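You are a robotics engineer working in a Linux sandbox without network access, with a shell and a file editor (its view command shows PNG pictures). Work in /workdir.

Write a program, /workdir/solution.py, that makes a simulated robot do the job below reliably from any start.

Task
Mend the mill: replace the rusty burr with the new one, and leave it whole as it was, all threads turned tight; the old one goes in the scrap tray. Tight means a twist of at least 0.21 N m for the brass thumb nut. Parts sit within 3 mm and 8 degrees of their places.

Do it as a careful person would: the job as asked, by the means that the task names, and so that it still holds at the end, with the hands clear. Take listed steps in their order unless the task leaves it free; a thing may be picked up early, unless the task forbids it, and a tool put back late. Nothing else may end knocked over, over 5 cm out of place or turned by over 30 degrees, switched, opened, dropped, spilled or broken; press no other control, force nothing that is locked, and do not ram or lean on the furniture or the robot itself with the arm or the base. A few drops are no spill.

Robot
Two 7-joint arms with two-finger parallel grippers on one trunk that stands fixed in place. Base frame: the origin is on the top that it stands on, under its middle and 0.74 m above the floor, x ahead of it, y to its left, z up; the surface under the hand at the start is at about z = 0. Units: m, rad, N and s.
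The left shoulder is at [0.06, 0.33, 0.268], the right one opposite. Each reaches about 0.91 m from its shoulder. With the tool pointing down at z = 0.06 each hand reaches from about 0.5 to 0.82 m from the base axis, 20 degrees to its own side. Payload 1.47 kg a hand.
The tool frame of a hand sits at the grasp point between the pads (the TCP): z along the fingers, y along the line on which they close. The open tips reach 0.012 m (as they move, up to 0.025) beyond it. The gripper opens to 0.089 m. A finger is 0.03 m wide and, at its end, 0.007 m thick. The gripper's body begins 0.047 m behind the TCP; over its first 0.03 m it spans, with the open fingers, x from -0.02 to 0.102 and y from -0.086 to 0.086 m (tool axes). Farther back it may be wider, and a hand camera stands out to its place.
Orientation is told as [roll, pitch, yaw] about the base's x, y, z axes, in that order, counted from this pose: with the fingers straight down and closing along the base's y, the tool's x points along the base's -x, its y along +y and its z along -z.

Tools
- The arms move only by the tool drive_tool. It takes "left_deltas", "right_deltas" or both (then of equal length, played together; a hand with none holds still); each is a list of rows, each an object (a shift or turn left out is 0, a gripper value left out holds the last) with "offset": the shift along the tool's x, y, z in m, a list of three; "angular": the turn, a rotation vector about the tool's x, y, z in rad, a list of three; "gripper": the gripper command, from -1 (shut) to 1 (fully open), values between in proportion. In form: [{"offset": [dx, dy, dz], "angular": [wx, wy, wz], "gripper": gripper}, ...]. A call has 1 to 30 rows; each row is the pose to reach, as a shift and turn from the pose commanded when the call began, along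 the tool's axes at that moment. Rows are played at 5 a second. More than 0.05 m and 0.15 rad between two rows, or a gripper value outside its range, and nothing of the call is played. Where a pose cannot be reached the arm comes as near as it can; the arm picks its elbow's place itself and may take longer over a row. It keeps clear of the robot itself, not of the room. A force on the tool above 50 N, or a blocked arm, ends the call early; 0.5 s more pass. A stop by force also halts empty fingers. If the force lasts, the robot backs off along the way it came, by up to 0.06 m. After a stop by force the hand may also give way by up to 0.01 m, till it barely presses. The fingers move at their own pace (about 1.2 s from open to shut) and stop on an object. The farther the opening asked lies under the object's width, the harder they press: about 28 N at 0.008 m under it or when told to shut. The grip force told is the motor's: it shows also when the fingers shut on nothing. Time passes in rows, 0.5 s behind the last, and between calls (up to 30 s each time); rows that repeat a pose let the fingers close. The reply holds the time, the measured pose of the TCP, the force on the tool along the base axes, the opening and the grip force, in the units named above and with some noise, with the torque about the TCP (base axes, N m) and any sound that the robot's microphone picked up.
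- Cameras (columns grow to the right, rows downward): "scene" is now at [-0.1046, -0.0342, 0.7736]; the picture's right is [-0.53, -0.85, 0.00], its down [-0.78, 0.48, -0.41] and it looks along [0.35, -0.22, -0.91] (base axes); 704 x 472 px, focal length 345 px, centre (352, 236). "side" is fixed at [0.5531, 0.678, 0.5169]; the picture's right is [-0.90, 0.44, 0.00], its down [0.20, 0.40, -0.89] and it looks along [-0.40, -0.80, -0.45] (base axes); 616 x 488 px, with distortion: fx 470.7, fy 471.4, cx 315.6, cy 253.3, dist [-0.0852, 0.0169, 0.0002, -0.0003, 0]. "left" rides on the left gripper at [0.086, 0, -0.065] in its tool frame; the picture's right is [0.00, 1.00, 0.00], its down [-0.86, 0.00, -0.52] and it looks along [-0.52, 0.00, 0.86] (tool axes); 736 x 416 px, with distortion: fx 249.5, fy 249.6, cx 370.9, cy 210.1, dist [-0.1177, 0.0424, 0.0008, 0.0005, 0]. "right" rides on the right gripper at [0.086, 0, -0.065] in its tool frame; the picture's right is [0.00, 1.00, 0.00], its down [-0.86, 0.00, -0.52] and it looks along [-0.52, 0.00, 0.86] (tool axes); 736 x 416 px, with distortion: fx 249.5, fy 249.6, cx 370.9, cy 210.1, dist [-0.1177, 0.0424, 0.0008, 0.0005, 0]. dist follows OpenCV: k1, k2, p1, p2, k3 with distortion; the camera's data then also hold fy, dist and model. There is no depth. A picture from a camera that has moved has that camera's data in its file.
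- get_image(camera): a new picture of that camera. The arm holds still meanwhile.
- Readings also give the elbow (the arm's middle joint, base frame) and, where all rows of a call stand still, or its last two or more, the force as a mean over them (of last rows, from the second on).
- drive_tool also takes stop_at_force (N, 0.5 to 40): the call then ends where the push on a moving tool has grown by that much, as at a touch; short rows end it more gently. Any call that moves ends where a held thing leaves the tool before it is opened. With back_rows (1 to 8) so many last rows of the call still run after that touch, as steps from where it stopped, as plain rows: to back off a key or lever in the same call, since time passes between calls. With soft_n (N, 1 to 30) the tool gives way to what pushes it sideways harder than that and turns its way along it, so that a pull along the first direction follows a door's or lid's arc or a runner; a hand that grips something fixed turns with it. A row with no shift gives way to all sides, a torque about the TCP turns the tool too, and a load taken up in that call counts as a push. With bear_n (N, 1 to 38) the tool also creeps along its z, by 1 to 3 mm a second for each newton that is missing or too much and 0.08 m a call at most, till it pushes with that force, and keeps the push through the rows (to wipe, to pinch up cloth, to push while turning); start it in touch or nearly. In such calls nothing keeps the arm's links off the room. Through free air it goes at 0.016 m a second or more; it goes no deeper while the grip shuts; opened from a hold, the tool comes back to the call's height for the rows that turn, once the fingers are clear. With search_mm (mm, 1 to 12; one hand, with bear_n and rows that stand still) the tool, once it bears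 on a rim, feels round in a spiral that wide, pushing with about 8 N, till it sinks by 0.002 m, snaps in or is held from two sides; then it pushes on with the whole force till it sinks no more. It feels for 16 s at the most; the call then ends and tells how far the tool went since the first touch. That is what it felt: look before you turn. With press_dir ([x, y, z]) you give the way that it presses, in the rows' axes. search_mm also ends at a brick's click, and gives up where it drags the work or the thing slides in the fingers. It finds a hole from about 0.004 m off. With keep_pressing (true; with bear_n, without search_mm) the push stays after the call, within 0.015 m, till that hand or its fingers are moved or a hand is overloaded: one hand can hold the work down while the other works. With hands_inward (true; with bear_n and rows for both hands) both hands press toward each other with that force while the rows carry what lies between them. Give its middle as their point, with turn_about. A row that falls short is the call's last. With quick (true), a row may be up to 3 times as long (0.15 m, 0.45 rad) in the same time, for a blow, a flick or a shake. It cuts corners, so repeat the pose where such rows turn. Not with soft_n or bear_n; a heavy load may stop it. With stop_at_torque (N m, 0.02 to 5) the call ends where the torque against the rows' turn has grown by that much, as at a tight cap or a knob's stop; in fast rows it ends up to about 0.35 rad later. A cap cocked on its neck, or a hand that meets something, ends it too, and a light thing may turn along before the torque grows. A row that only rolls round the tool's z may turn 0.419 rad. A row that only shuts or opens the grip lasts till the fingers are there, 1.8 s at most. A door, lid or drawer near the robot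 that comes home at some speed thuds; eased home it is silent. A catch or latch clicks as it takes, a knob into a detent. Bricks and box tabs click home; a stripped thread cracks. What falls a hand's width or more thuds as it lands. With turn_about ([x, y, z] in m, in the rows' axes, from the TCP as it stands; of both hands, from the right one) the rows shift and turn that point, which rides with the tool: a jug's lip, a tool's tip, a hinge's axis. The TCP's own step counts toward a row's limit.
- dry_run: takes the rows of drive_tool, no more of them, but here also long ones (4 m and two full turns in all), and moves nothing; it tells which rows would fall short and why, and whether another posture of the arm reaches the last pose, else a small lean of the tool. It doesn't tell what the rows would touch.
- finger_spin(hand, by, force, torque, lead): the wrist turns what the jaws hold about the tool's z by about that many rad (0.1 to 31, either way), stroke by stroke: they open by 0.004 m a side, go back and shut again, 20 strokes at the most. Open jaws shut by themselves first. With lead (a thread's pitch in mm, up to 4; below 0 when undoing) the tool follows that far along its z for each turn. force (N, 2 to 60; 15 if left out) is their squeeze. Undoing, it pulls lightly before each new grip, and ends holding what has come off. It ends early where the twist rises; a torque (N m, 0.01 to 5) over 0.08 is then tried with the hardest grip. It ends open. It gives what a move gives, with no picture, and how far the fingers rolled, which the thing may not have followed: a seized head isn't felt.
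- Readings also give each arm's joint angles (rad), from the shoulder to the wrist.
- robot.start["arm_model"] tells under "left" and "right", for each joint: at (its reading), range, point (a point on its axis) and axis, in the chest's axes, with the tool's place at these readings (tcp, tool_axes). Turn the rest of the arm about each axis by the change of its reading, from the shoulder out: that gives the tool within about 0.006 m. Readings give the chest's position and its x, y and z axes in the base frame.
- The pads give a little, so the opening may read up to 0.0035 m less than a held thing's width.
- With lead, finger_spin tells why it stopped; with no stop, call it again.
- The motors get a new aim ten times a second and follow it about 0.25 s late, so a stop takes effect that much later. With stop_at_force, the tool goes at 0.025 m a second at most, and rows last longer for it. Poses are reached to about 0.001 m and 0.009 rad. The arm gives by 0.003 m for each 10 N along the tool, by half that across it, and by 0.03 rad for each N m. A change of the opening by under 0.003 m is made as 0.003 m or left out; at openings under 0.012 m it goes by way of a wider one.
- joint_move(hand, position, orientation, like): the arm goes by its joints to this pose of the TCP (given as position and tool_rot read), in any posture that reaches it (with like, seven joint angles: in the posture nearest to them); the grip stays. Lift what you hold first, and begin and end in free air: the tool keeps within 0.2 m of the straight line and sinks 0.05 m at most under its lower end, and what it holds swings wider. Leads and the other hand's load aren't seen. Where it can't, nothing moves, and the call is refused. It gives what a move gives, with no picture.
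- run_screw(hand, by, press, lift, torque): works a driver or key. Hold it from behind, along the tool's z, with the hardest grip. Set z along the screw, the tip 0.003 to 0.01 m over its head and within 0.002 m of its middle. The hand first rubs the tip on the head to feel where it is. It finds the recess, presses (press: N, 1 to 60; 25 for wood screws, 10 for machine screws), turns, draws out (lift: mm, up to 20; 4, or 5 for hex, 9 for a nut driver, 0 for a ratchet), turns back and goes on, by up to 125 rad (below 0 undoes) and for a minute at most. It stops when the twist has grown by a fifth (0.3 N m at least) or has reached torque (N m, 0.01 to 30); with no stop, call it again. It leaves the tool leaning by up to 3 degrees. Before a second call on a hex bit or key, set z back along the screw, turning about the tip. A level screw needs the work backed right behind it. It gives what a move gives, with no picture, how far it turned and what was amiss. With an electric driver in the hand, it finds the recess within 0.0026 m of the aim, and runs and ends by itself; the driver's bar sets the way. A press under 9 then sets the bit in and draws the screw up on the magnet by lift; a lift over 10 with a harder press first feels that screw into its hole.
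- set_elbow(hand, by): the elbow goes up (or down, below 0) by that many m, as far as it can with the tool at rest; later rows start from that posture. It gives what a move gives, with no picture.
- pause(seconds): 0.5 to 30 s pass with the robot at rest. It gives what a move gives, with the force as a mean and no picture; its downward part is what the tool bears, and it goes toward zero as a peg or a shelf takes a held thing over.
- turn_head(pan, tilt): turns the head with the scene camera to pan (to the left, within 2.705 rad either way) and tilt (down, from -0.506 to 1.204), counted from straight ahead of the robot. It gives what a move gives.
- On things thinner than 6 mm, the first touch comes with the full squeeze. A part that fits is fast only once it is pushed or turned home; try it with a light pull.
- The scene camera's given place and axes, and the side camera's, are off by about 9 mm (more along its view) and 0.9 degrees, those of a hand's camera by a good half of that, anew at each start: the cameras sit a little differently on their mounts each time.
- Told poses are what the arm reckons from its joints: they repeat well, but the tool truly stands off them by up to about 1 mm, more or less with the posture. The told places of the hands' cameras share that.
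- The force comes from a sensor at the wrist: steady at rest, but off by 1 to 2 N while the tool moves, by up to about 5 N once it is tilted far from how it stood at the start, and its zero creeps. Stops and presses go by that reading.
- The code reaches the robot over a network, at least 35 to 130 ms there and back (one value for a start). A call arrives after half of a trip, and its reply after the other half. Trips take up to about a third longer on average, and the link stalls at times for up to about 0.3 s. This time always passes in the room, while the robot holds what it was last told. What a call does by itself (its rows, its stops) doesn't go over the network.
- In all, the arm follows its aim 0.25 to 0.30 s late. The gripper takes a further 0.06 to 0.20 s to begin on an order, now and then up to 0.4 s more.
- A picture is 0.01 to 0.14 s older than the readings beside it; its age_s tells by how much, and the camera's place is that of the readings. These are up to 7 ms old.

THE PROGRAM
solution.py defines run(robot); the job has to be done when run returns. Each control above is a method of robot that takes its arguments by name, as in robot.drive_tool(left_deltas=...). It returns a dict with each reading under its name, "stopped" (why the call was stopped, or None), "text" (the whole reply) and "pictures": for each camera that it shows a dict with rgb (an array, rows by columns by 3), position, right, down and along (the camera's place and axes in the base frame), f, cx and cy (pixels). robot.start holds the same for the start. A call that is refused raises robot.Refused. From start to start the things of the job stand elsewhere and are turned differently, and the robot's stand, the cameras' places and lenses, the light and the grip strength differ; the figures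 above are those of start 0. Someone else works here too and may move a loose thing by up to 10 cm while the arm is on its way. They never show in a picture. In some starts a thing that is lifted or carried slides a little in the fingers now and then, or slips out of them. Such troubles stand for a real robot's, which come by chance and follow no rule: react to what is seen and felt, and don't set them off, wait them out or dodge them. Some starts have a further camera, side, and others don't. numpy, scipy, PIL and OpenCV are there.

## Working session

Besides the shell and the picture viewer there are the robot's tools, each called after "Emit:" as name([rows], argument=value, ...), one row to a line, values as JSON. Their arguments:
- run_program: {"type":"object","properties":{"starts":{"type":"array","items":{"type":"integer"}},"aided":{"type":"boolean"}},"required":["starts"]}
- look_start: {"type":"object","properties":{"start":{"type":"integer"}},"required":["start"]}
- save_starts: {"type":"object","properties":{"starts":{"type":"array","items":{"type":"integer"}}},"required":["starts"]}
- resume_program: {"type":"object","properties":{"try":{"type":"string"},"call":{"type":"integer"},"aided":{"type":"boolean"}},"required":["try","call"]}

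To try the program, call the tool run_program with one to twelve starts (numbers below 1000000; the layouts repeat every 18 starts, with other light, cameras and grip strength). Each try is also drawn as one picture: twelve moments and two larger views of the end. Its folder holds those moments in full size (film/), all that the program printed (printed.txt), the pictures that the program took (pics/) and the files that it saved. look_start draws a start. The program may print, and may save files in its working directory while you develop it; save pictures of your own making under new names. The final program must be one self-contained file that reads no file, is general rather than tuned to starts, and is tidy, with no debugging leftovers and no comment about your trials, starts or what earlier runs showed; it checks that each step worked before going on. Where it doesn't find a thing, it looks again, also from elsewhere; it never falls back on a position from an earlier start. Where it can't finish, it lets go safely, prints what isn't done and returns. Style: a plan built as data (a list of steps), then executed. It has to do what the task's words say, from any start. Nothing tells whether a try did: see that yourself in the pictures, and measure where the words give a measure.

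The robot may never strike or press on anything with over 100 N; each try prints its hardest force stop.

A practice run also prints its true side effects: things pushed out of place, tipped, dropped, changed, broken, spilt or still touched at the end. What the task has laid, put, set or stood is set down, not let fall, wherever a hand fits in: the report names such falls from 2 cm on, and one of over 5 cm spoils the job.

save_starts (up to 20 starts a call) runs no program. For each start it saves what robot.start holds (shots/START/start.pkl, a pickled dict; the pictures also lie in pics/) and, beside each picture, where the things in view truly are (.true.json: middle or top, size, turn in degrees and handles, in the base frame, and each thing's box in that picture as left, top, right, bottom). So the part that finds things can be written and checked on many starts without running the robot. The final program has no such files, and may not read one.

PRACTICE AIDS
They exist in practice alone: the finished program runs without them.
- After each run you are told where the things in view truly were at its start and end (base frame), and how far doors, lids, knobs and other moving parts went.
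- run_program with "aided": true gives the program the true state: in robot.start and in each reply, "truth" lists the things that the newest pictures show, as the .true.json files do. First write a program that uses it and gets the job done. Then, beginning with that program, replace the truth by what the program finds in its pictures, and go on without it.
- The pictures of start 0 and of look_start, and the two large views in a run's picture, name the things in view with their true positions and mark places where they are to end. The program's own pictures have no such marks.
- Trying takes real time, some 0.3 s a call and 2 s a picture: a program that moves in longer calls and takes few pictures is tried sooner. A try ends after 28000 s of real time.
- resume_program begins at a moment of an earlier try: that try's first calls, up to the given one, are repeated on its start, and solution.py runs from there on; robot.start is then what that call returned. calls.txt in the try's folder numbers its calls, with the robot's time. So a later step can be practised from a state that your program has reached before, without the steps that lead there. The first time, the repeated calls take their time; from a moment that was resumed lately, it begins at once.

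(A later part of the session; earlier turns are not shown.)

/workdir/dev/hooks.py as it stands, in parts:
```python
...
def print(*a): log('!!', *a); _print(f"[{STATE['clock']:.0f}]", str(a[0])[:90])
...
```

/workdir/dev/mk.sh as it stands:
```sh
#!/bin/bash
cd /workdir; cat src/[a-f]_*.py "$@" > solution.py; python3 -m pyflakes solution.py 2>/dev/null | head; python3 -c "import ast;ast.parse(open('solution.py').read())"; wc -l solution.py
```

Emit:
run_program(starts=[312,313,314,315,316,317,318,319,320,321,322,323], aided=false)

```text
start 312: the program ran to its end; ended at 514 s after 263 calls; force stops 0; side effects: none; picture: runs/042_start312/film.png
truly, at the start (base frame, m): coffee mill middle [0.32, -0.196, 0.083], turned -103.0 degrees; new burr middle [0.4, -0.402, 0.029], turned -144.0 degrees; mill crank middle [0.311, -0.234, 0.161], turned -103.0 degrees; brass thumb nut middle [0.32, -0.196, 0.162], turned -103.0 degrees; rusty burr middle [0.32, -0.196, 0.123], turned -103.0 degrees; scrap top [0.263, -0.446, 0.004], turned 125.0 degrees; scrap tray middle [0.263, -0.446, 0.013], turned 125.0 degrees; leaflet middle [0.598, 0.012, 0.133], turned -85.0 degrees
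truly, at the end (base frame, m): coffee mill middle [0.32, -0.195, 0.083], turned -102.0 degrees; new burr middle [0.32, -0.195, 0.123], turned -103.0 degrees; mill crank middle [0.311, -0.232, 0.161], turned -105.0 degrees; brass thumb nut middle [0.32, -0.195, 0.162], turned -165.0 degrees; rusty burr middle [0.263, -0.448, 0.033], turned -165.0 degrees; scrap top [0.263, -0.446, 0.004], turned 125.0 degrees
setback: the new burr is not where it was
The thumb nut bears 0.40 N m.
The mill is mended.

start 313: the program ran to its end; ended at 610 s after 300 calls; force stops 0; side effects: none; picture: runs/042_start313/film.png
truly, at the start (base frame, m): coffee mill middle [0.309, -0.104, 0.083], turned -75.0 degrees; new burr middle [0.368, -0.341, 0.029], turned 75.0 degrees; mill crank middle [0.318, -0.141, 0.161], turned -75.0 degrees; brass thumb nut middle [0.309, -0.104, 0.162], turned -75.0 degrees; rusty burr middle [0.309, -0.104, 0.123], turned -75.0 degrees; scrap top [0.34, -0.49, 0.004], turned -90.0 degrees; scrap tray middle [0.34, -0.49, 0.013], turned -90.0 degrees; leaflet middle [0.588, 0.157, 0.133], turned -104.0 degrees
truly, at the end (base frame, m): coffee mill middle [0.308, -0.104, 0.083], turned -75.0 degrees; new burr middle [0.309, -0.104, 0.123], turned 105.0 degrees; mill crank middle [0.318, -0.141, 0.161], turned -77.0 degrees; brass thumb nut middle [0.308, -0.104, 0.162], turned -77.0 degrees; rusty burr middle [0.341, -0.491, 0.033], turned -142.0 degrees; scrap top [0.34, -0.49, 0.004], turned -90.0 degrees
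setback: the part slipped in the fingers
setback: the part slipped in the fingers
The thumb nut bears 0.34 N m.
The mill is mended.

start 314: the program ran to its end; ended at 616 s after 297 calls; force stops 0; side effects: none; picture: runs/042_start314/film.png
truly, at the start (base frame, m): coffee mill middle [0.118, -0.13, 0.083], turned -100.0 degrees; new burr middle [0.25, -0.256, 0.029], turned 115.0 degrees; mill crank middle [0.111, -0.168, 0.161], turned -100.0 degrees; brass thumb nut middle [0.118, -0.13, 0.162], turned -100.0 degrees; rusty burr middle [0.118, -0.13, 0.123], turned -100.0 degrees; scrap top [0.24, -0.39, 0.004], turned -90.0 degrees; scrap tray middle [0.24, -0.39, 0.013], turned -90.0 degrees
truly, at the end (base frame, m): coffee mill middle [0.117, -0.13, 0.083], turned -100.0 degrees; new burr middle [0.118, -0.129, 0.123], turned -160.0 degrees; mill crank middle [0.11, -0.167, 0.161], turned -102.0 degrees; brass thumb nut middle [0.117, -0.13, 0.162], turned -160.0 degrees; rusty burr middle [0.241, -0.39, 0.033], turned -176.0 degrees; scrap top [0.24, -0.39, 0.004], turned -90.0 degrees
setback: the part slipped in the fingers
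The thumb nut bears 0.33 N m.
The mill is mended.

start 315: the program ran to its end; ended at 510 s after 251 calls; force stops 0; side effects: none; picture: runs/042_start315/film.png
truly, at the start (base frame, m): coffee mill middle [0.219, -0.236, 0.083], turned -61.0 degrees; new burr middle [0.184, -0.436, 0.029], turned 61.0 degrees; mill crank middle [0.238, -0.27, 0.161], turned -61.0 degrees; brass thumb nut middle [0.219, -0.236, 0.162], turned -61.0 degrees; rusty burr middle [0.219, -0.236, 0.123], turned -61.0 degrees; scrap top [0.33, -0.442, 0.004], turned 84.0 degrees; leaflet middle [0.487, 0.097, 0.133], turned -78.0 degrees; scrap tray middle [0.33, -0.442, 0.013], turned 84.0 degrees
truly, at the end (base frame, m): coffee mill middle [0.219, -0.235, 0.083], turned -61.0 degrees; new burr middle [0.218, -0.235, 0.123], turned 118.0 degrees; mill crank middle [0.236, -0.27, 0.161], turned -64.0 degrees; brass thumb nut middle [0.219, -0.235, 0.162], turned -63.0 degrees; rusty burr middle [0.334, -0.441, 0.033], turned -113.0 degrees; scrap top [0.33, -0.442, 0.004], turned 84.0 degrees; scrap tray middle [0.33, -0.442, 0.013], turned 84.0 degrees
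The thumb nut bears 0.35 N m.
The mill is mended.

start 316: the program ran to its end; ended at 487 s after 245 calls; force stops 0; side effects: none; picture: runs/042_start316/film.png
truly, at the start (base frame, m): coffee mill middle [0.22, -0.151, 0.083], turned -85.0 degrees; new burr middle [0.297, -0.397, 0.029], turned -163.0 degrees; mill crank middle [0.224, -0.19, 0.161], turned -85.0 degrees; brass thumb nut middle [0.22, -0.151, 0.162], turned -85.0 degrees; rusty burr middle [0.22, -0.151, 0.123], turned -85.0 degrees; scrap top [0.396, -0.268, 0.004], turned 124.0 degrees; leaflet middle [0.618, 0.124, 0.133], turned -110.0 degrees; scrap tray middle [0.396, -0.268, 0.013], turned 124.0 degrees
truly, at the end (base frame, m): coffee mill middle [0.22, -0.151, 0.083], turned -85.0 degrees; new burr middle [0.219, -0.151, 0.123], turned -85.0 degrees; mill crank middle [0.222, -0.189, 0.161], turned -87.0 degrees; brass thumb nut middle [0.22, -0.151, 0.162], turned -139.0 degrees; rusty burr middle [0.396, -0.267, 0.033], turned -125.0 degrees; scrap top [0.396, -0.268, 0.004], turned 124.0 degrees; scrap tray middle [0.396, -0.268, 0.013], turned 124.0 degrees
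The thumb nut bears 0.33 N m.
The mill is mended.

start 317: the program ran to its end; ended at 671 s after 355 calls; force stops 0; side effects: none; picture: runs/042_start317/film.png
truly, at the start (base frame, m): coffee mill middle [0.217, 0.079, 0.083], turned -68.0 degrees; new burr middle [0.141, -0.188, 0.029], turned -163.0 degrees; mill crank middle [0.232, 0.043, 0.161], turned -68.0 degrees; brass thumb nut middle [0.217, 0.079, 0.162], turned -68.0 degrees; rusty burr middle [0.217, 0.079, 0.123], turned -68.0 degrees; scrap top [0.352, -0.096, 0.004], turned 99.0 degrees; scrap tray middle [0.352, -0.096, 0.013], turned 99.0 degrees; leaflet middle [0.565, 0.382, 0.133], turned -104.0 degrees
truly, at the end (base frame, m): coffee mill middle [0.218, 0.08, 0.083], turned -68.0 degrees; new burr middle [0.218, 0.081, 0.123], turned -128.0 degrees; mill crank middle [0.231, 0.045, 0.161], turned -70.0 degrees; brass thumb nut middle [0.218, 0.08, 0.162], turned 98.0 degrees; rusty burr middle [0.355, -0.101, 0.033], turned -104.0 degrees; scrap top [0.354, -0.1, 0.004], turned 99.0 degrees; scrap tray middle [0.354, -0.1, 0.013], turned 99.0 degrees
setback: the part slipped in the fingers
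setback: the part slipped in the fingers
setback: the part slipped in the fingers
setback: the part slipped in the fingers
The thumb nut bears 0.38 N m.
The mill is mended.

start 318: the program ran to its end; ended at 480 s after 235 calls; force stops 0; side effects: none; picture: runs/042_start318/film.png
truly, at the start (base frame, m): coffee mill middle [0.251, 0.067, 0.083], turned -48.0 degrees; new burr middle [0.387, 0.093, 0.029], turned -99.0 degrees; mill crank middle [0.277, 0.038, 0.161], turned -48.0 degrees; brass thumb nut middle [0.251, 0.067, 0.162], turned -48.0 degrees; rusty burr middle [0.251, 0.067, 0.123], turned -48.0 degrees; scrap top [0.34, -0.14, 0.004], turned -90.0 degrees; scrap tray middle [0.34, -0.14, 0.013], turned -90.0 degrees; leaflet middle [0.493, 0.463, 0.133], turned -97.0 degrees
truly, at the end (base frame, m): coffee mill middle [0.251, 0.067, 0.083], turned -48.0 degrees; new burr middle [0.25, 0.067, 0.123], turned -49.0 degrees; mill crank middle [0.275, 0.038, 0.161], turned -51.0 degrees; brass thumb nut middle [0.251, 0.067, 0.162], turned -112.0 degrees; rusty burr middle [0.341, -0.14, 0.033], turned -78.0 degrees; scrap top [0.34, -0.14, 0.004], turned -90.0 degrees; leaflet middle [0.493, 0.463, 0.133], turned -97.0 degrees; scrap tray middle [0.34, -0.14, 0.013], turned -90.0 degrees
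The thumb nut bears 0.41 N m.
The mill is mended.

start 319: the program ran to its end; ended at 501 s after 255 calls; force stops 0; side effects: none; picture: runs/042_start319/film.png
truly, at the start (base frame, m): coffee mill middle [0.214, -0.029, 0.083], turned -98.0 degrees; new burr middle [0.171, -0.249, 0.029], turned -81.0 degrees; mill crank middle [0.208, -0.067, 0.161], turned -98.0 degrees; brass thumb nut middle [0.214, -0.029, 0.162], turned -98.0 degrees; rusty burr middle [0.214, -0.029, 0.123], turned -98.0 degrees; scrap top [0.24, -0.49, 0.004], turned -90.0 degrees; leaflet middle [0.479, 0.213, 0.133], turned -90.0 degrees; scrap tray middle [0.24, -0.49, 0.013], turned -90.0 degrees
truly, at the end (base frame, m): coffee mill middle [0.214, -0.029, 0.083], turned -98.0 degrees; new burr middle [0.214, -0.029, 0.123], turned -39.0 degrees; mill crank middle [0.209, -0.067, 0.161], turned -97.0 degrees; brass thumb nut middle [0.214, -0.029, 0.162], turned -153.0 degrees; rusty burr middle [0.241, -0.491, 0.033], turned 161.0 degrees; scrap top [0.24, -0.49, 0.004], turned -90.0 degrees
setback: the new burr is not where it was
The thumb nut bears 0.37 N m.
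The mill is mended.

start 320: the program ran to its end; ended at 526 s after 272 calls; force stops 0; side effects: none; picture: runs/042_start320/film.png
truly, at the start (base frame, m): coffee mill middle [0.213, -0.078, 0.083], turned -72.0 degrees; new burr middle [0.086, -0.193, 0.029], turned 90.0 degrees; mill crank middle [0.225, -0.115, 0.161], turned -72.0 degrees; brass thumb nut middle [0.213, -0.078, 0.162], turned -72.0 degrees; rusty burr middle [0.213, -0.078, 0.123], turned -72.0 degrees; scrap top [0.262, -0.276, 0.004], turned 92.0 degrees; leaflet middle [0.487, 0.189, 0.133], turned -102.0 degrees; scrap tray middle [0.262, -0.276, 0.013], turned 92.0 degrees
truly, at the end (base frame, m): coffee mill middle [0.213, -0.078, 0.083], turned -72.0 degrees; new burr middle [0.213, -0.078, 0.123], turned -13.0 degrees; mill crank middle [0.226, -0.114, 0.161], turned -71.0 degrees; brass thumb nut middle [0.213, -0.078, 0.162], turned -122.0 degrees; rusty burr middle [0.264, -0.277, 0.033], turned -120.0 degrees; scrap top [0.262, -0.276, 0.004], turned 92.0 degrees; scrap tray middle [0.262, -0.276, 0.013], turned 92.0 degrees
setback: the new burr is not where it was
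The thumb nut bears 0.37 N m.
The mill is mended.

start 321: the program ran to its end; ended at 623 s after 332 calls; force stops 0; side effects: none; picture: runs/042_start321/film.png
truly, at the start (base frame, m): coffee mill middle [0.229, 0.06, 0.083], turned -105.0 degrees; new burr middle [0.394, 0.186, 0.029], turned -110.0 degrees; mill crank middle [0.219, 0.023, 0.161], turned -105.0 degrees; brass thumb nut middle [0.229, 0.06, 0.162], turned -105.0 degrees; rusty burr middle [0.229, 0.06, 0.123], turned -105.0 degrees; scrap top [0.29, -0.19, 0.004], turned -90.0 degrees; scrap tray middle [0.29, -0.19, 0.013], turned -90.0 degrees
truly, at the end (base frame, m): coffee mill middle [0.229, 0.06, 0.083], turned -105.0 degrees; new burr middle [0.23, 0.061, 0.123], turned -106.0 degrees; mill crank middle [0.218, 0.024, 0.161], turned -108.0 degrees; brass thumb nut middle [0.229, 0.06, 0.162], turned -49.0 degrees; rusty burr middle [0.29, -0.191, 0.033], turned -126.0 degrees; scrap top [0.29, -0.19, 0.004], turned -90.0 degrees; leaflet middle [0.46, 0.543, 0.133], turned -107.0 degrees
setback: the part slipped in the fingers
setback: the new burr is not where it was
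setback: the new burr does not go down
setback: the fingers did not get hold of the thumb nut
setback: the fingers did not get hold of the thumb nut
The thumb nut bears 0.39 N m.
The mill is mended.

start 322: the program ran to its end; ended at 497 s after 236 calls; force stops 0; side effects: none; picture: runs/042_start322/film.png
truly, at the start (base frame, m): coffee mill middle [0.375, -0.208, 0.083], turned -93.0 degrees; new burr middle [0.329, -0.336, 0.029], turned -113.0 degrees; mill crank middle [0.373, -0.246, 0.161], turned -93.0 degrees; brass thumb nut middle [0.375, -0.208, 0.162], turned -93.0 degrees; rusty burr middle [0.375, -0.208, 0.123], turned -93.0 degrees; scrap top [0.29, -0.44, 0.004], turned -90.0 degrees; scrap tray middle [0.29, -0.44, 0.013], turned -90.0 degrees
truly, at the end (base frame, m): coffee mill middle [0.373, -0.206, 0.083], turned -91.0 degrees; new burr middle [0.373, -0.205, 0.123], turned 28.0 degrees; mill crank middle [0.371, -0.244, 0.161], turned -93.0 degrees; brass thumb nut middle [0.373, -0.206, 0.162], turned -150.0 degrees; rusty burr middle [0.29, -0.439, 0.033], turned -133.0 degrees; scrap top [0.29, -0.44, 0.004], turned -90.0 degrees; scrap tray middle [0.29, -0.44, 0.013], turned -90.0 degrees
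The thumb nut bears 0.34 N m.
The mill is mended.

start 323: the program ran to its end; ended at 560 s after 289 calls; force stops 0; side effects: none; picture: runs/042_start323/film.png
truly, at the start (base frame, m): coffee mill middle [0.22, 0.079, 0.083], turned -45.0 degrees; new burr middle [0.413, 0.054, 0.029], turned -11.0 degrees; mill crank middle [0.248, 0.052, 0.161], turned -45.0 degrees; brass thumb nut middle [0.22, 0.079, 0.162], turned -45.0 degrees; rusty burr middle [0.22, 0.079, 0.123], turned -45.0 degrees; scrap top [0.34, -0.14, 0.004], turned -90.0 degrees; scrap tray middle [0.34, -0.14, 0.013], turned -90.0 degrees; leaflet middle [0.507, 0.467, 0.133], turned -107.0 degrees
truly, at the end (base frame, m): coffee mill middle [0.219, 0.079, 0.083], turned -44.0 degrees; new burr middle [0.218, 0.08, 0.123], turned 136.0 degrees; mill crank middle [0.245, 0.052, 0.161], turned -46.0 degrees; brass thumb nut middle [0.219, 0.079, 0.162], turned -87.0 degrees; rusty burr middle [0.341, -0.141, 0.033], turned -79.0 degrees; scrap top [0.34, -0.14, 0.004], turned -90.0 degrees; leaflet middle [0.507, 0.467, 0.133], turned -107.0 degrees
setback: the part slipped in the fingers
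The thumb nut bears 0.35 N m.
The mill is mended.
```

View /workdir/runs/042_start321/film.png

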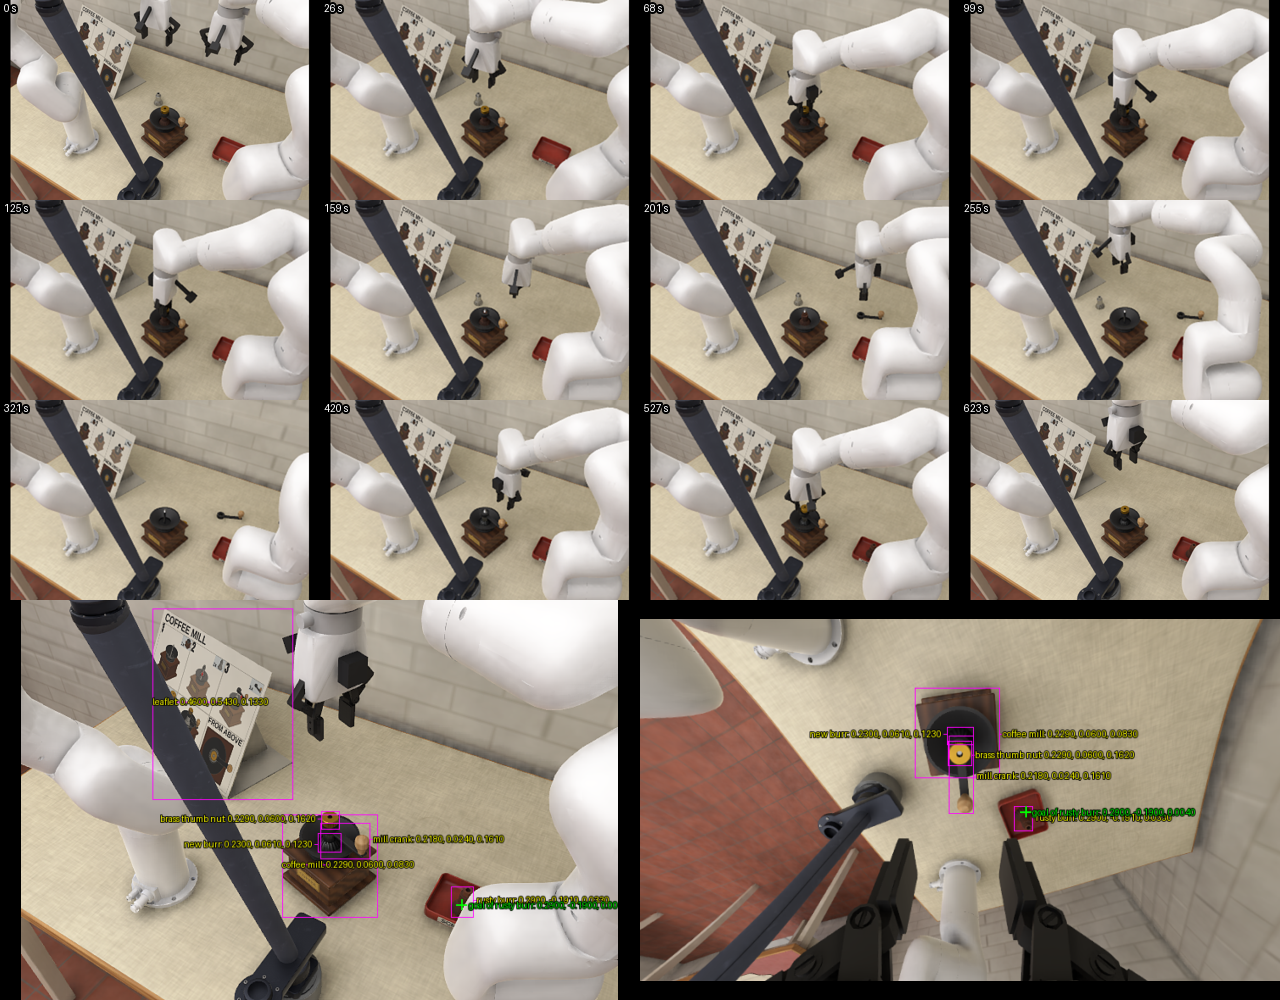

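```bash
cd /workdir; python3 - <<'EOF'
import math
# start: mill(x,y,yaw) at the start | at the end: mill, new burr, crank, nut, rusty burr (x,y,z), tray (x,y)
R = {
312:((320,-196,-103),(320,-195,-102),(320,-195,123,-103),(311,-232,161,-105),(320,-195,162),(263,-448,33),(263,-446)),
313:((309,-104,-75),(308,-104,-75),(309,-104,123,105),(318,-141,161,-77),(308,-104,162),(341,-491,33),(340,-490)),
314:((118,-130,-100),(117,-130,-100),(118,-129,123,-160),(110,-167,161,-102),(117,-130,162),(241,-390,33),(240,-390)),
315:((219,-236,-61),(219,-235,-61),(218,-235,123,118),(236,-270,161,-64),(219,-235,162),(334,-441,33),(330,-442)),
316:((220,-151,-85),(220,-151,-85),(219,-151,123,-85),(222,-189,161,-87),(220,-151,162),(396,-267,33),(396,-268)),
317:((217,79,-68),(218,80,-68),(218,81,123,-128),(231,45,161,-70),(218,80,162),(355,-101,33),(354,-100)),
318:((251,67,-48),(251,67,-48),(250,67,123,-49),(275,38,161,-51),(251,67,162),(341,-140,33),(340,-140)),
319:((214,-29,-98),(214,-29,-98),(214,-29,123,-39),(209,-67,161,-97),(214,-29,162),(241,-491,33),(240,-490)),
320:((213,-78,-72),(213,-78,-72),(213,-78,123,-13),(226,-114,161,-71),(213,-78,162),(264,-277,33),(262,-276)),
321:((229,60,-105),(229,60,-105),(230,61,123,-106),(218,24,161,-108),(229,60,162),(290,-191,33),(290,-190)),
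322:((375,-208,-93),(373,-206,-91),(373,-205,123,28),(371,-244,161,-93),(373,-206,162),(290,-439,33),(290,-440)),
323:((220,79,-45),(219,79,-44),(218,80,123,136),(245,52,161,-46),(219,79,162),(341,-141,33),(340,-140))}
w = lambda a, p: (a + p / 2) % p - p / 2
for s, (m0, m, b, c, n, r, t) in R.items():
    cx, cy = m[0] + 38.6 * math.cos(math.radians(m[2])), m[1] + 38.6 * math.sin(math.radians(m[2]))
    print(s, f"mill moved {math.dist(m0[:2], m[:2]):.1f} mm {m[2]-m0[2]:+d} deg | on the mill: burr {math.dist(b[:2], m[:2]):.1f} mm {w(b[3]-m[2],60):+.0f} deg,",
          f"crank {math.dist(c[:2], (cx, cy)):.1f} mm {c[3]-m[2]:+d} deg, nut {math.dist(n[:2], m[:2]):.1f} mm | rusty from tray middle {math.dist(r[:2], t):.0f} mm")
EOF
```

```text
312 mill moved 1.0 mm +1 deg | on the mill: burr 0.0 mm -1 deg, crank 1.2 mm -3 deg, nut 0.0 mm | rusty from tray middle 2 mm
313 mill moved 1.0 mm +0 deg | on the mill: burr 1.0 mm +0 deg, crank 0.3 mm -2 deg, nut 0.0 mm | rusty from tray middle 1 mm
314 mill moved 1.0 mm +0 deg | on the mill: burr 1.4 mm +0 deg, crank 1.1 mm -2 deg, nut 0.0 mm | rusty from tray middle 1 mm
315 mill moved 1.0 mm +0 deg | on the mill: burr 1.0 mm -1 deg, crank 2.1 mm -3 deg, nut 0.0 mm | rusty from tray middle 4 mm
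316 mill moved 0.0 mm +0 deg | on the mill: burr 1.0 mm +0 deg, crank 1.4 mm -2 deg, nut 0.0 mm | rusty from tray middle 1 mm
317 mill moved 1.4 mm +0 deg | on the mill: burr 1.0 mm +0 deg, crank 1.7 mm -2 deg, nut 0.0 mm | rusty from tray middle 1 mm
318 mill moved 0.0 mm +0 deg | on the mill: burr 1.0 mm -1 deg, crank 1.9 mm -3 deg, nut 0.0 mm | rusty from tray middle 1 mm
319 mill moved 0.0 mm +0 deg | on the mill: burr 0.0 mm -1 deg, crank 0.4 mm +1 deg, nut 0.0 mm | rusty from tray middle 1 mm
320 mill moved 0.0 mm +0 deg | on the mill: burr 0.0 mm -1 deg, crank 1.3 mm +1 deg, nut 0.0 mm | rusty from tray middle 2 mm
321 mill moved 0.0 mm +0 deg | on the mill: burr 1.4 mm -1 deg, crank 1.6 mm -3 deg, nut 0.0 mm | rusty from tray middle 1 mm
322 mill moved 2.8 mm +2 deg | on the mill: burr 1.0 mm -1 deg, crank 1.5 mm -2 deg, nut 0.0 mm | rusty from tray middle 1 mm
323 mill moved 1.0 mm +1 deg | on the mill: burr 1.4 mm +0 deg, crank 1.8 mm -2 deg, nut 0.0 mm | rusty from tray middle 1 mm
```

```bash
cd /workdir; dev/mk.sh dev/hooks.py
```

```text
1689 solution.py
```

Emit:
run_program(starts=[321,322], aided=true)

```text
start 321: the program ran to its end; ended at 515 s after 300 calls; force stops 9, the hardest at 215 N; side effects: pressed on lean walls with the arm or base; picture: runs/043_start321/film.png
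truly, at the start (base frame, m): coffee mill middle [0.229, 0.06, 0.083], turned -105.0 degrees; new burr middle [0.394, 0.186, 0.029], turned -110.0 degrees; mill crank middle [0.219, 0.023, 0.161], turned -105.0 degrees; brass thumb nut middle [0.229, 0.06, 0.162], turned -105.0 degrees; rusty burr middle [0.229, 0.06, 0.123], turned -105.0 degrees; scrap top [0.29, -0.19, 0.004], turned -90.0 degrees; scrap tray middle [0.29, -0.19, 0.013], turned -90.0 degrees
truly, at the end (base frame, m): coffee mill middle [0.229, 0.06, 0.083], turned -105.0 degrees; new burr middle [0.229, 0.06, 0.123], turned -106.0 degrees; mill crank middle [0.219, 0.022, 0.159], turned -106.0 degrees; brass thumb nut middle [0.753, -0.037, 0.015], turned -121.0 degrees; rusty burr middle [0.291, -0.191, 0.033], turned -126.0 degrees; scrap top [0.29, -0.19, 0.004], turned -90.0 degrees; leaflet middle [0.46, 0.543, 0.133], turned -107.0 degrees; scrap tray middle [0.29, -0.19, 0.013], turned -90.0 degrees
[162] setback: the part slipped in the fingers
[345] setback: the fingers did not get hold of the thumb nut
[385] setback: the fingers did not get hold of the thumb nut
[428] setback: the right hand did not get where it should
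[434] setback: the right hand did not get where it should
[442] setback: the right hand did not get where it should
[448] setback: the right hand did not get where it should
[455] setback: the right hand did not get where it should
[462] setback: the right hand did not get where it should
[469] setback: the right hand did not get where it should
[475] setback: the right hand did not get where it should
[486] setback: the right hand did not get where it should
[491] setback: the right hand did not get where it should
[494] setback: the right hand did not get where it should
[497] setback: the right hand did not get where it should
[499] setback: the right hand did not get where it should
[502] setback: the right hand did not get where it should
[504] setback: the right hand did not get where it should
[507] setback: the right hand did not get where it should
[509] setback: the right hand did not get where it should
[515] setback: the right hand did not get where it should
[515] Not done: start the thumb nut on its thread; screw the thumb nut tight; check that the mil
t=515 pics=49 cpu=58 mem=304

start 322: the program ran to its end; ended at 689 s after 340 calls; force stops 0; side effects: none; picture: runs/043_start322/film.png
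truly, at the start (base frame, m): coffee mill middle [0.375, -0.208, 0.083], turned -93.0 degrees; new burr middle [0.329, -0.336, 0.029], turned -113.0 degrees; mill crank middle [0.373, -0.246, 0.161], turned -93.0 degrees; brass thumb nut middle [0.375, -0.208, 0.162], turned -93.0 degrees; rusty burr middle [0.375, -0.208, 0.123], turned -93.0 degrees; scrap top [0.29, -0.44, 0.004], turned -90.0 degrees; scrap tray middle [0.29, -0.44, 0.013], turned -90.0 degrees
truly, at the end (base frame, m): coffee mill middle [0.375, -0.207, 0.083], turned -92.0 degrees; new burr middle [0.374, -0.207, 0.123], turned 27.0 degrees; mill crank middle [0.371, -0.246, 0.161], turned -95.0 degrees; brass thumb nut middle [0.375, -0.207, 0.162], turned -152.0 degrees; rusty burr middle [0.291, -0.439, 0.033], turned -132.0 degrees; scrap top [0.29, -0.44, 0.004], turned -90.0 degrees; scrap tray middle [0.29, -0.44, 0.013], turned -90.0 degrees
[214] setback: the part slipped in the fingers
[344] setback: the part slipped in the fingers
[399] setback: the part slipped in the fingers
[684] The thumb nut bears 0.34 N m.
[689] The mill is mended.
t=689 pics=61 cpu=87 mem=304
```

View /workdir/runs/043_start321/film.png

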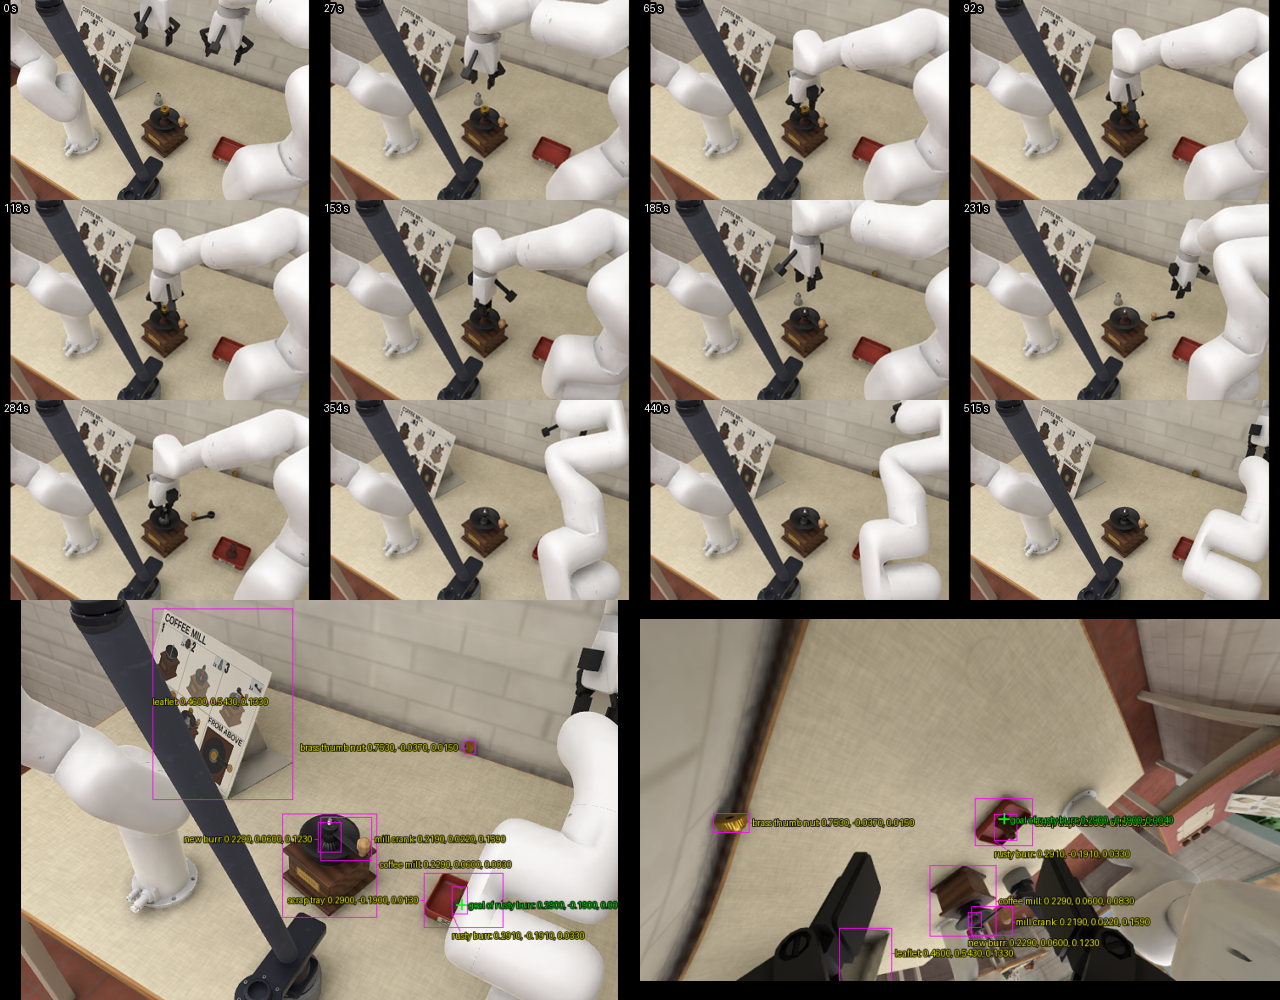

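```bash
cd /workdir; L=runs/043_start321/log.txt; grep -n "slipped" $L; awk '/slipped/{f=1} f' $L | head -22 | cut -c1-175; echo ...; sed -n '/== start_nut/,$p' $L | head -84 | cut -c1-185
```

```text
85:[162] !! setback: the part slipped in the fingers
[162] !! setback: the part slipped in the fingers
[163]   #77 set_jaws/1 p(321.7,31.6,206.2) tw2.64 ln(-0.00,0.00) F(0.2,0.3,0.0) Tz-0.01 w0.0 q3=0.3 
[164]   #78 set_jaws/1 p(321.7,31.6,206.1) tw2.64 ln(-0.01,0.00) F(0.0,0.2,0.1) Tz-0.01 w50.2 q3=0.3 
[167]   #80 views_from/10 p(321.6,31.0,219.9) tw1.60 ln(-0.00,0.00) F(0.3,0.0,0.2) Tz-0.02 w50.2 q3=0.3 
[167]   #81 pic 10 views_from
[170]   #83 views_from/13 p(321.6,31.9,220.6) tw-0.00 ln(-0.00,-0.00) F(0.2,0.3,0.2) Tz-0.03 w50.2 q3=0.4 
[170]   #84 pic 11 views_from
[174]   #86 views_from/13 p(321.8,31.4,219.7) tw-1.60 ln(0.00,0.00) F(0.4,0.1,0.4) Tz-0.03 w50.2 q3=0.4 
[174]   #87 pic 12 views_from
[178]   #89 views_from/5 p(228.6,59.2,299.4) tw-1.60 ln(-0.00,-0.00) F(0.5,0.2,0.5) Tz-0.02 w50.2 q3=0.5 
[178]   #90 pic 13 views_from
[182]   #92 views_from/13 p(229.2,59.8,299.5) tw0.00 ln(0.00,-0.00) F(0.4,-0.1,-0.2) Tz-0.02 w50.2 q3=0.4 
[182]   #93 pic 14 views_from
[185]   #95 views_from/13 p(229.3,59.8,299.9) tw1.60 ln(0.00,-0.00) F(0.2,0.1,0.2) Tz-0.02 w50.2 q3=0.3 
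[185]   #96 pic 15 views_from
[185]     recognise thumb nut (758,-39,10) y17 t56 err(-2.1,-0.5,-0.5,0.0,-47.1) credit 0.58 1.1s
[192]   #98 views_from/17 p(590.3,-105.4,125.0) tw1.60 ln(0.00,0.00) F(0.3,0.3,0.0) Tz-0.02 w50.2 q3=-0.1 
[192]   #99 pic 16 views_from
[196]   #101 views_from/13 p(590.8,-104.6,125.7) tw0.00 ln(0.00,0.00) F(0.8,0.4,0.4) Tz-0.03 w50.2 q3=-0.3 
[196]   #102 pic 17 views_from
[199]   #104 views_from/13 p(590.2,-105.3,125.3) tw-1.60 ln(0.00,0.00) F(0.5,-0.1,0.6) Tz-0.02 w50.2 q3=-0.5 
[199]   #105 pic 18 views_from
...
[332] == start_nut
[334]   #181 set_jaws/1 p(231.7,66.2,285.8) tw0.14 ln(-0.01,0.07) F(-0.1,0.1,0.0) Tz-0.01 w35.0 q3=0.0 
[340]   #182 go/30 p(706.4,-97.8,160.0) tw0.09 ln(0.47,-0.83) F(-0.3,0.8,-0.6) Tz-0.09 w35.0 q3=-0.7 
[341]   #183 go/1 p(706.3,-97.6,124.2) tw0.09 ln(0.47,-0.83) F(0.5,0.6,-0.2) Tz-0.02 w35.0 q3=-0.7 
[341]   #184 pic 36 confirm
[341]     track thumb nut (748,-31,19) y49 t110 err(-0.8,-0.4,1.7,0.0,6.5) credit 0.62 0.1s
[345]   #185 touch/17 p(734.8,-63.5,90.9) tw0.05 ln(0.44,-0.84) F(-0.8,0.3,-0.4) Tz-0.03 w35.0 q3=-0.6 S 13: the force on the tool changed by as much as was asked;
[345] !! setback: the fingers did not get hold of the thumb nut
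[346]   #186 set_jaws/1 p(734.1,-62.4,90.3) tw0.05 ln(0.44,-0.84) F(-2.3,1.3,-1.0) Tz-0.02 w52.8 q3=-0.6 
[348]   #187 touch/10 p(732.7,-66.1,136.3) tw0.05 ln(0.43,-0.83) F(-6.9,-2.0,-3.9) Tz-0.13 w52.8 q3=-0.7 
[354]   #189 views_from/27 p(611.3,-90.9,239.6) tw1.61 ln(-0.00,0.00) F(0.2,0.3,0.2) Tz-0.01 w52.8 q3=-0.8 
[354]   #190 pic 37 views_from
[358]   #192 views_from/13 p(610.8,-90.7,239.5) tw0.00 ln(-0.00,-0.00) F(-0.2,0.4,-0.1) Tz-0.01 w52.8 q3=-1.0 
[358]   #193 pic 38 views_from
[361]   #195 views_from/13 p(610.9,-90.8,239.0) tw-1.60 ln(-0.01,0.00) F(0.4,-0.2,0.6) Tz-0.01 w52.8 q3=-1.2 
[361]   #196 pic 39 views_from
[361]     recognise thumb nut (749,-29,17) y36 t104 err(0.2,0.6,-0.3,0.0,0.9) credit 0.59 2.3s
[367]   #198 views_from/4 p(613.5,-97.2,123.8) tw-1.60 ln(-0.00,0.00) F(0.1,0.4,-0.9) Tz-0.03 w52.8 q3=-1.1 
[367]   #199 pic 40 views_from
[370]   #201 views_from/13 p(613.6,-96.4,125.1) tw0.00 ln(-0.01,0.00) F(0.2,-0.3,-0.1) Tz-0.01 w52.8 q3=-0.9 
[370]   #202 pic 41 views_from
[374]   #204 views_from/13 p(613.6,-97.2,124.4) tw1.61 ln(-0.00,0.00) F(0.6,0.3,0.5) Tz-0.01 w52.8 q3=-0.7 
[374]   #205 pic 42 views_from
[374]     recognise thumb nut (747,-30,18) y44 t110 err(-1.1,0.8,0.4,0.0,7.3) credit 0.54 1.7s
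[377]   #207 set_jaws/1 p(613.3,-97.6,124.4) tw1.60 ln(-0.00,0.00) F(0.4,0.3,-0.1) Tz-0.01 w35.0 q3=-0.7 
[384]   #208 go/29 p(713.6,-97.6,131.9) tw0.12 ln(0.47,-0.66) F(0.3,-0.3,-0.4) Tz0.03 w35.0 q3=-0.6 
[384]   #209 pic 43 confirm
[384]     track thumb nut (748,-30,20) y43 t110 err(-0.3,0.2,1.7,0.0,7.3) credit 0.58 0.1s
[385]   #210 touch/17 p(720.1,-87.6,121.2) tw0.11 ln(0.46,-0.67) F(0.0,0.7,-0.4) Tz-0.04 w35.0 q3=-0.6 S 5: the force on the tool changed by as much as was asked; 
[385] !! setback: the fingers did not get hold of the thumb nut
[386]   #211 set_jaws/1 p(720.4,-87.8,121.3) tw0.11 ln(0.46,-0.67) F(0.4,0.5,-0.2) Tz-0.02 w52.8 q3=-0.6 
[389]   #212 touch/11 p(720.1,-87.6,171.4) tw0.11 ln(0.46,-0.67) F(0.2,0.1,-0.2) Tz-0.01 w52.8 q3=-0.6 
[395]   #214 views_from/25 p(610.8,-90.5,239.9) tw1.59 ln(0.00,0.00) F(0.1,0.2,0.3) Tz-0.01 w52.8 q3=-0.7 
[395]   #215 pic 44 views_from
[398]   #217 views_from/13 p(610.7,-90.4,240.0) tw-0.01 ln(0.00,-0.00) F(0.2,-0.3,0.0) Tz-0.01 w52.8 q3=-0.9 
[398]   #218 pic 45 views_from
[402]   #220 views_from/13 p(610.8,-90.2,239.4) tw-1.61 ln(-0.00,-0.00) F(0.1,-0.1,0.0) Tz-0.02 w52.8 q3=-1.1 
[402]   #221 pic 46 views_from
[402]     recognise thumb nut (749,-30,17) y32 t106 err(-0.1,0.5,-0.0,0.0,3.3) credit 0.60 1.4s
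[407]   #223 views_from/4 p(613.0,-97.0,124.8) tw-1.60 ln(0.00,-0.00) F(0.2,-0.2,0.1) Tz-0.02 w52.8 q3=-1.0 
[407]   #224 pic 47 views_from
[410]   #226 views_from/13 p(613.1,-96.8,124.5) tw-0.00 ln(0.00,-0.00) F(0.3,-0.2,0.1) Tz-0.01 w52.8 q3=-0.8 
[410]   #227 pic 48 views_from
[414]   #229 views_from/13 p(613.0,-96.8,124.8) tw1.60 ln(0.00,0.00) F(-0.1,0.6,0.3) Tz-0.01 w52.8 q3=-0.5 
[414]   #230 pic 49 views_from
[414]     recognise thumb nut (748,-29,18) y54 t111 err(-0.7,1.5,-0.4,0.0,8.0) credit 0.51 2.5s
[418]   #232 set_jaws/1 p(612.7,-97.3,124.5) tw1.60 ln(0.00,0.00) F(-0.1,0.0,0.2) Tz-0.02 w35.0 q3=-0.5 
[424]   #233 go/26 p(560.1,-139.2,137.9) tw-1.24 ln(0.29,-0.22) F(0.2,-0.4,0.0) Tz0.02 w35.0 q3=-1.0 
[428]   #234 go/22 p(735.1,-87.8,322.0) tw-2.94 ln(0.44,-0.41) F(0.0,0.6,-0.3) Tz-0.01 w35.0 q3=-0.9 S 20: the force on the tool passed its limit at 50 N (the re
[428] !! setback: the right hand did not get where it should
[429]   #235 set_jaws/1 p(734.8,-87.1,321.4) tw-2.94 ln(0.44,-0.40) F(-2.4,-0.7,-0.2) Tz-0.1 w52.8 q3=-0.9 
[430]   #236 touch/1 p(734.3,-86.6,323.9) tw-2.94 ln(0.44,-0.40) F(-3.5,-0.3,-2.3) Tz-0.14 w52.8 q3=-0.9 
[432]   #238 set_jaws/1 p(734.6,-87.0,326.3) tw-2.93 ln(0.45,-0.40) F(-3.1,-0.6,-0.9) Tz-0.13 w35.0 q3=-0.9 
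[434]   #239 go/10 p(734.7,-90.8,284.4) tw-2.93 ln(0.44,-0.40) F(-0.7,0.2,-0.9) Tz-0.09 w35.0 q3=-0.9 S 8: the force on the tool passed its limit at 62 N (the rea
[434] !! setback: the right hand did not get where it should
[435]   #240 set_jaws/1 p(733.6,-90.1,285.2) tw-2.93 ln(0.44,-0.39) F(0.2,-0.4,-0.2) Tz0.0 w52.8 q3=-0.9 
[438]   #241 touch/9 p(734.0,-89.9,328.5) tw-2.93 ln(0.44,-0.39) F(-3.1,-0.4,-0.5) Tz-0.1 w52.8 q3=-0.9 
[440]   #243 set_jaws/1 p(734.3,-90.2,328.3) tw-2.93 ln(0.44,-0.39) F(-2.6,-0.6,-0.2) Tz-0.1 w35.0 q3=-0.9 
[442]   #244 go/10 p(734.9,-91.2,306.6) tw-2.94 ln(0.44,-0.40) F(0.2,0.0,-0.9) Tz0.01 w35.0 q3=-0.9 S 8: the force on the tool passed its limit at 56 N (the rea
[442] !! setback: the right hand did not get where it should
[443]   #245 set_jaws/1 p(734.7,-90.8,308.3) tw-2.94 ln(0.44,-0.40) F(0.4,-0.3,-0.1) Tz0.01 w52.8 q3=-0.9 
[444]   #246 touch/5 p(734.7,-91.5,329.5) tw-2.94 ln(0.44,-0.40) F(-1.5,-0.4,0.3) Tz-0.07 w52.8 q3=-0.9 
[446]   #248 set_jaws/1 p(734.6,-91.7,328.0) tw-2.94 ln(0.44,-0.40) F(-0.9,0.1,0.0) Tz-0.07 w35.0 q3=-0.9 
[448]   #249 go/10 p(735.0,-91.7,307.5) tw-2.94 ln(0.44,-0.41) F(-0.2,-0.5,-0.4) Tz-0.01 w35.0 q3=-0.9 S 8: the force on the tool passed its limit at 50 N (the rea
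[448] !! setback: the right hand did not get where it should
[450]   #250 set_jaws/1 p(734.6,-90.7,308.3) tw-2.93 ln(0.44,-0.41) F(0.1,-0.3,0.2) Tz0.01 w52.8 q3=-0.9 
[451]   #251 touch/4 p(734.7,-91.5,327.5) tw-2.94 ln(0.44,-0.40) F(-1.3,-0.3,-0.5) Tz0.0 w52.4 q3=-0.8 
[453]   #253 set_jaws/1 p(734.6,-91.4,327.5) tw-2.94 ln(0.44,-0.41) F(0.3,-0.3,-0.1) Tz0.01 w35.0 q3=-0.8 
[455]   #254 go/10 p(735.3,-91.6,299.3) tw-2.94 ln(0.44,-0.42) F(0.8,-0.3,0.1) Tz0.07 w35.0 q3=-0.8 S 8: the force on the tool passed its limit at 56 N (the rea
[455] !! setback: the right hand did not get where it should
[456]   #255 set_jaws/1 p(734.6,-90.7,299.9) tw-2.94 ln(0.44,-0.40) F(-0.6,0.2,0.5) Tz0.03 w52.4 q3=-0.8 
[458]   #256 touch/6 p(734.9,-91.3,326.5) tw-2.94 ln(0.44,-0.40) F(-1.9,-0.4,-0.5) Tz-0.03 w52.4 q3=-0.8 
[460]   #258 set_jaws/1 p(735.7,-91.3,326.9) tw-2.94 ln(0.44,-0.41) F(-4.0,-1.4,-2.5) Tz-0.17 w34.6 q3=-0.8 
[462]   #259 go/10 p(734.9,-90.1,309.5) tw-2.94 ln(0.45,-0.41) F(-4.2,-0.5,-3.0) Tz-0.11 w34.6 q3=-0.8 S 7: the force on the tool passed its limit at 145 N (the re
[462] !! setback: the right hand did not get where it should
[464]   #260 set_jaws/1 p(735.2,-89.7,313.6) tw-2.94 ln(0.44,-0.42) F(-1.7,0.8,-0.3) Tz0.01 w52.1 q3=-0.8 
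[465]   #261 touch/3 p(734.7,-91.2,340.7) tw-2.94 ln(0.44,-0.41) F(-2.8,-1.3,-1.0) Tz-0.04 w52.4 q3=-0.8 
[467]   #263 set_jaws/1 p(735.4,-90.5,341.3) tw-2.94 ln(0.44,-0.41) F(0.3,-0.3,0.2) Tz0.02 w35.3 q3=-0.8 
[469]   #264 go/10 p(736.7,-89.8,313.9) tw-2.93 ln(0.44,-0.42) F(0.3,-0.2,-1.1) Tz0.02 w35.3 q3=-0.8 S 8: the force on the tool passed its limit at 60 N (the rea
[469] !! setback: the right hand did not get where it should
[470]   #265 set_jaws/1 p(734.9,-87.6,315.5) tw-2.94 ln(0.44,-0.41) F(-3.0,0.9,0.7) Tz-0.1 w52.8 q3=-0.8 
[471]   #266 touch/3 p(734.7,-88.7,323.1) tw-2.94 ln(0.44,-0.40) F(-5.1,-0.3,-2.2) Tz-0.15 w52.8 q3=-0.8 
[473]   #268 set_jaws/1 p(736.0,-89.1,324.2) tw-2.94 ln(0.44,-0.42) F(-4.0,-0.3,-2.4) Tz-0.15 w35.0 q3=-0.8 
[475]   #269 go/11 p(737.3,-91.1,285.0) tw-2.93 ln(0.44,-0.44) F(-0.1,0.2,5.1) Tz-0.05 w35.0 q3=-0.8 S 10: the force on the tool passed its limit at 80 N (the re
```

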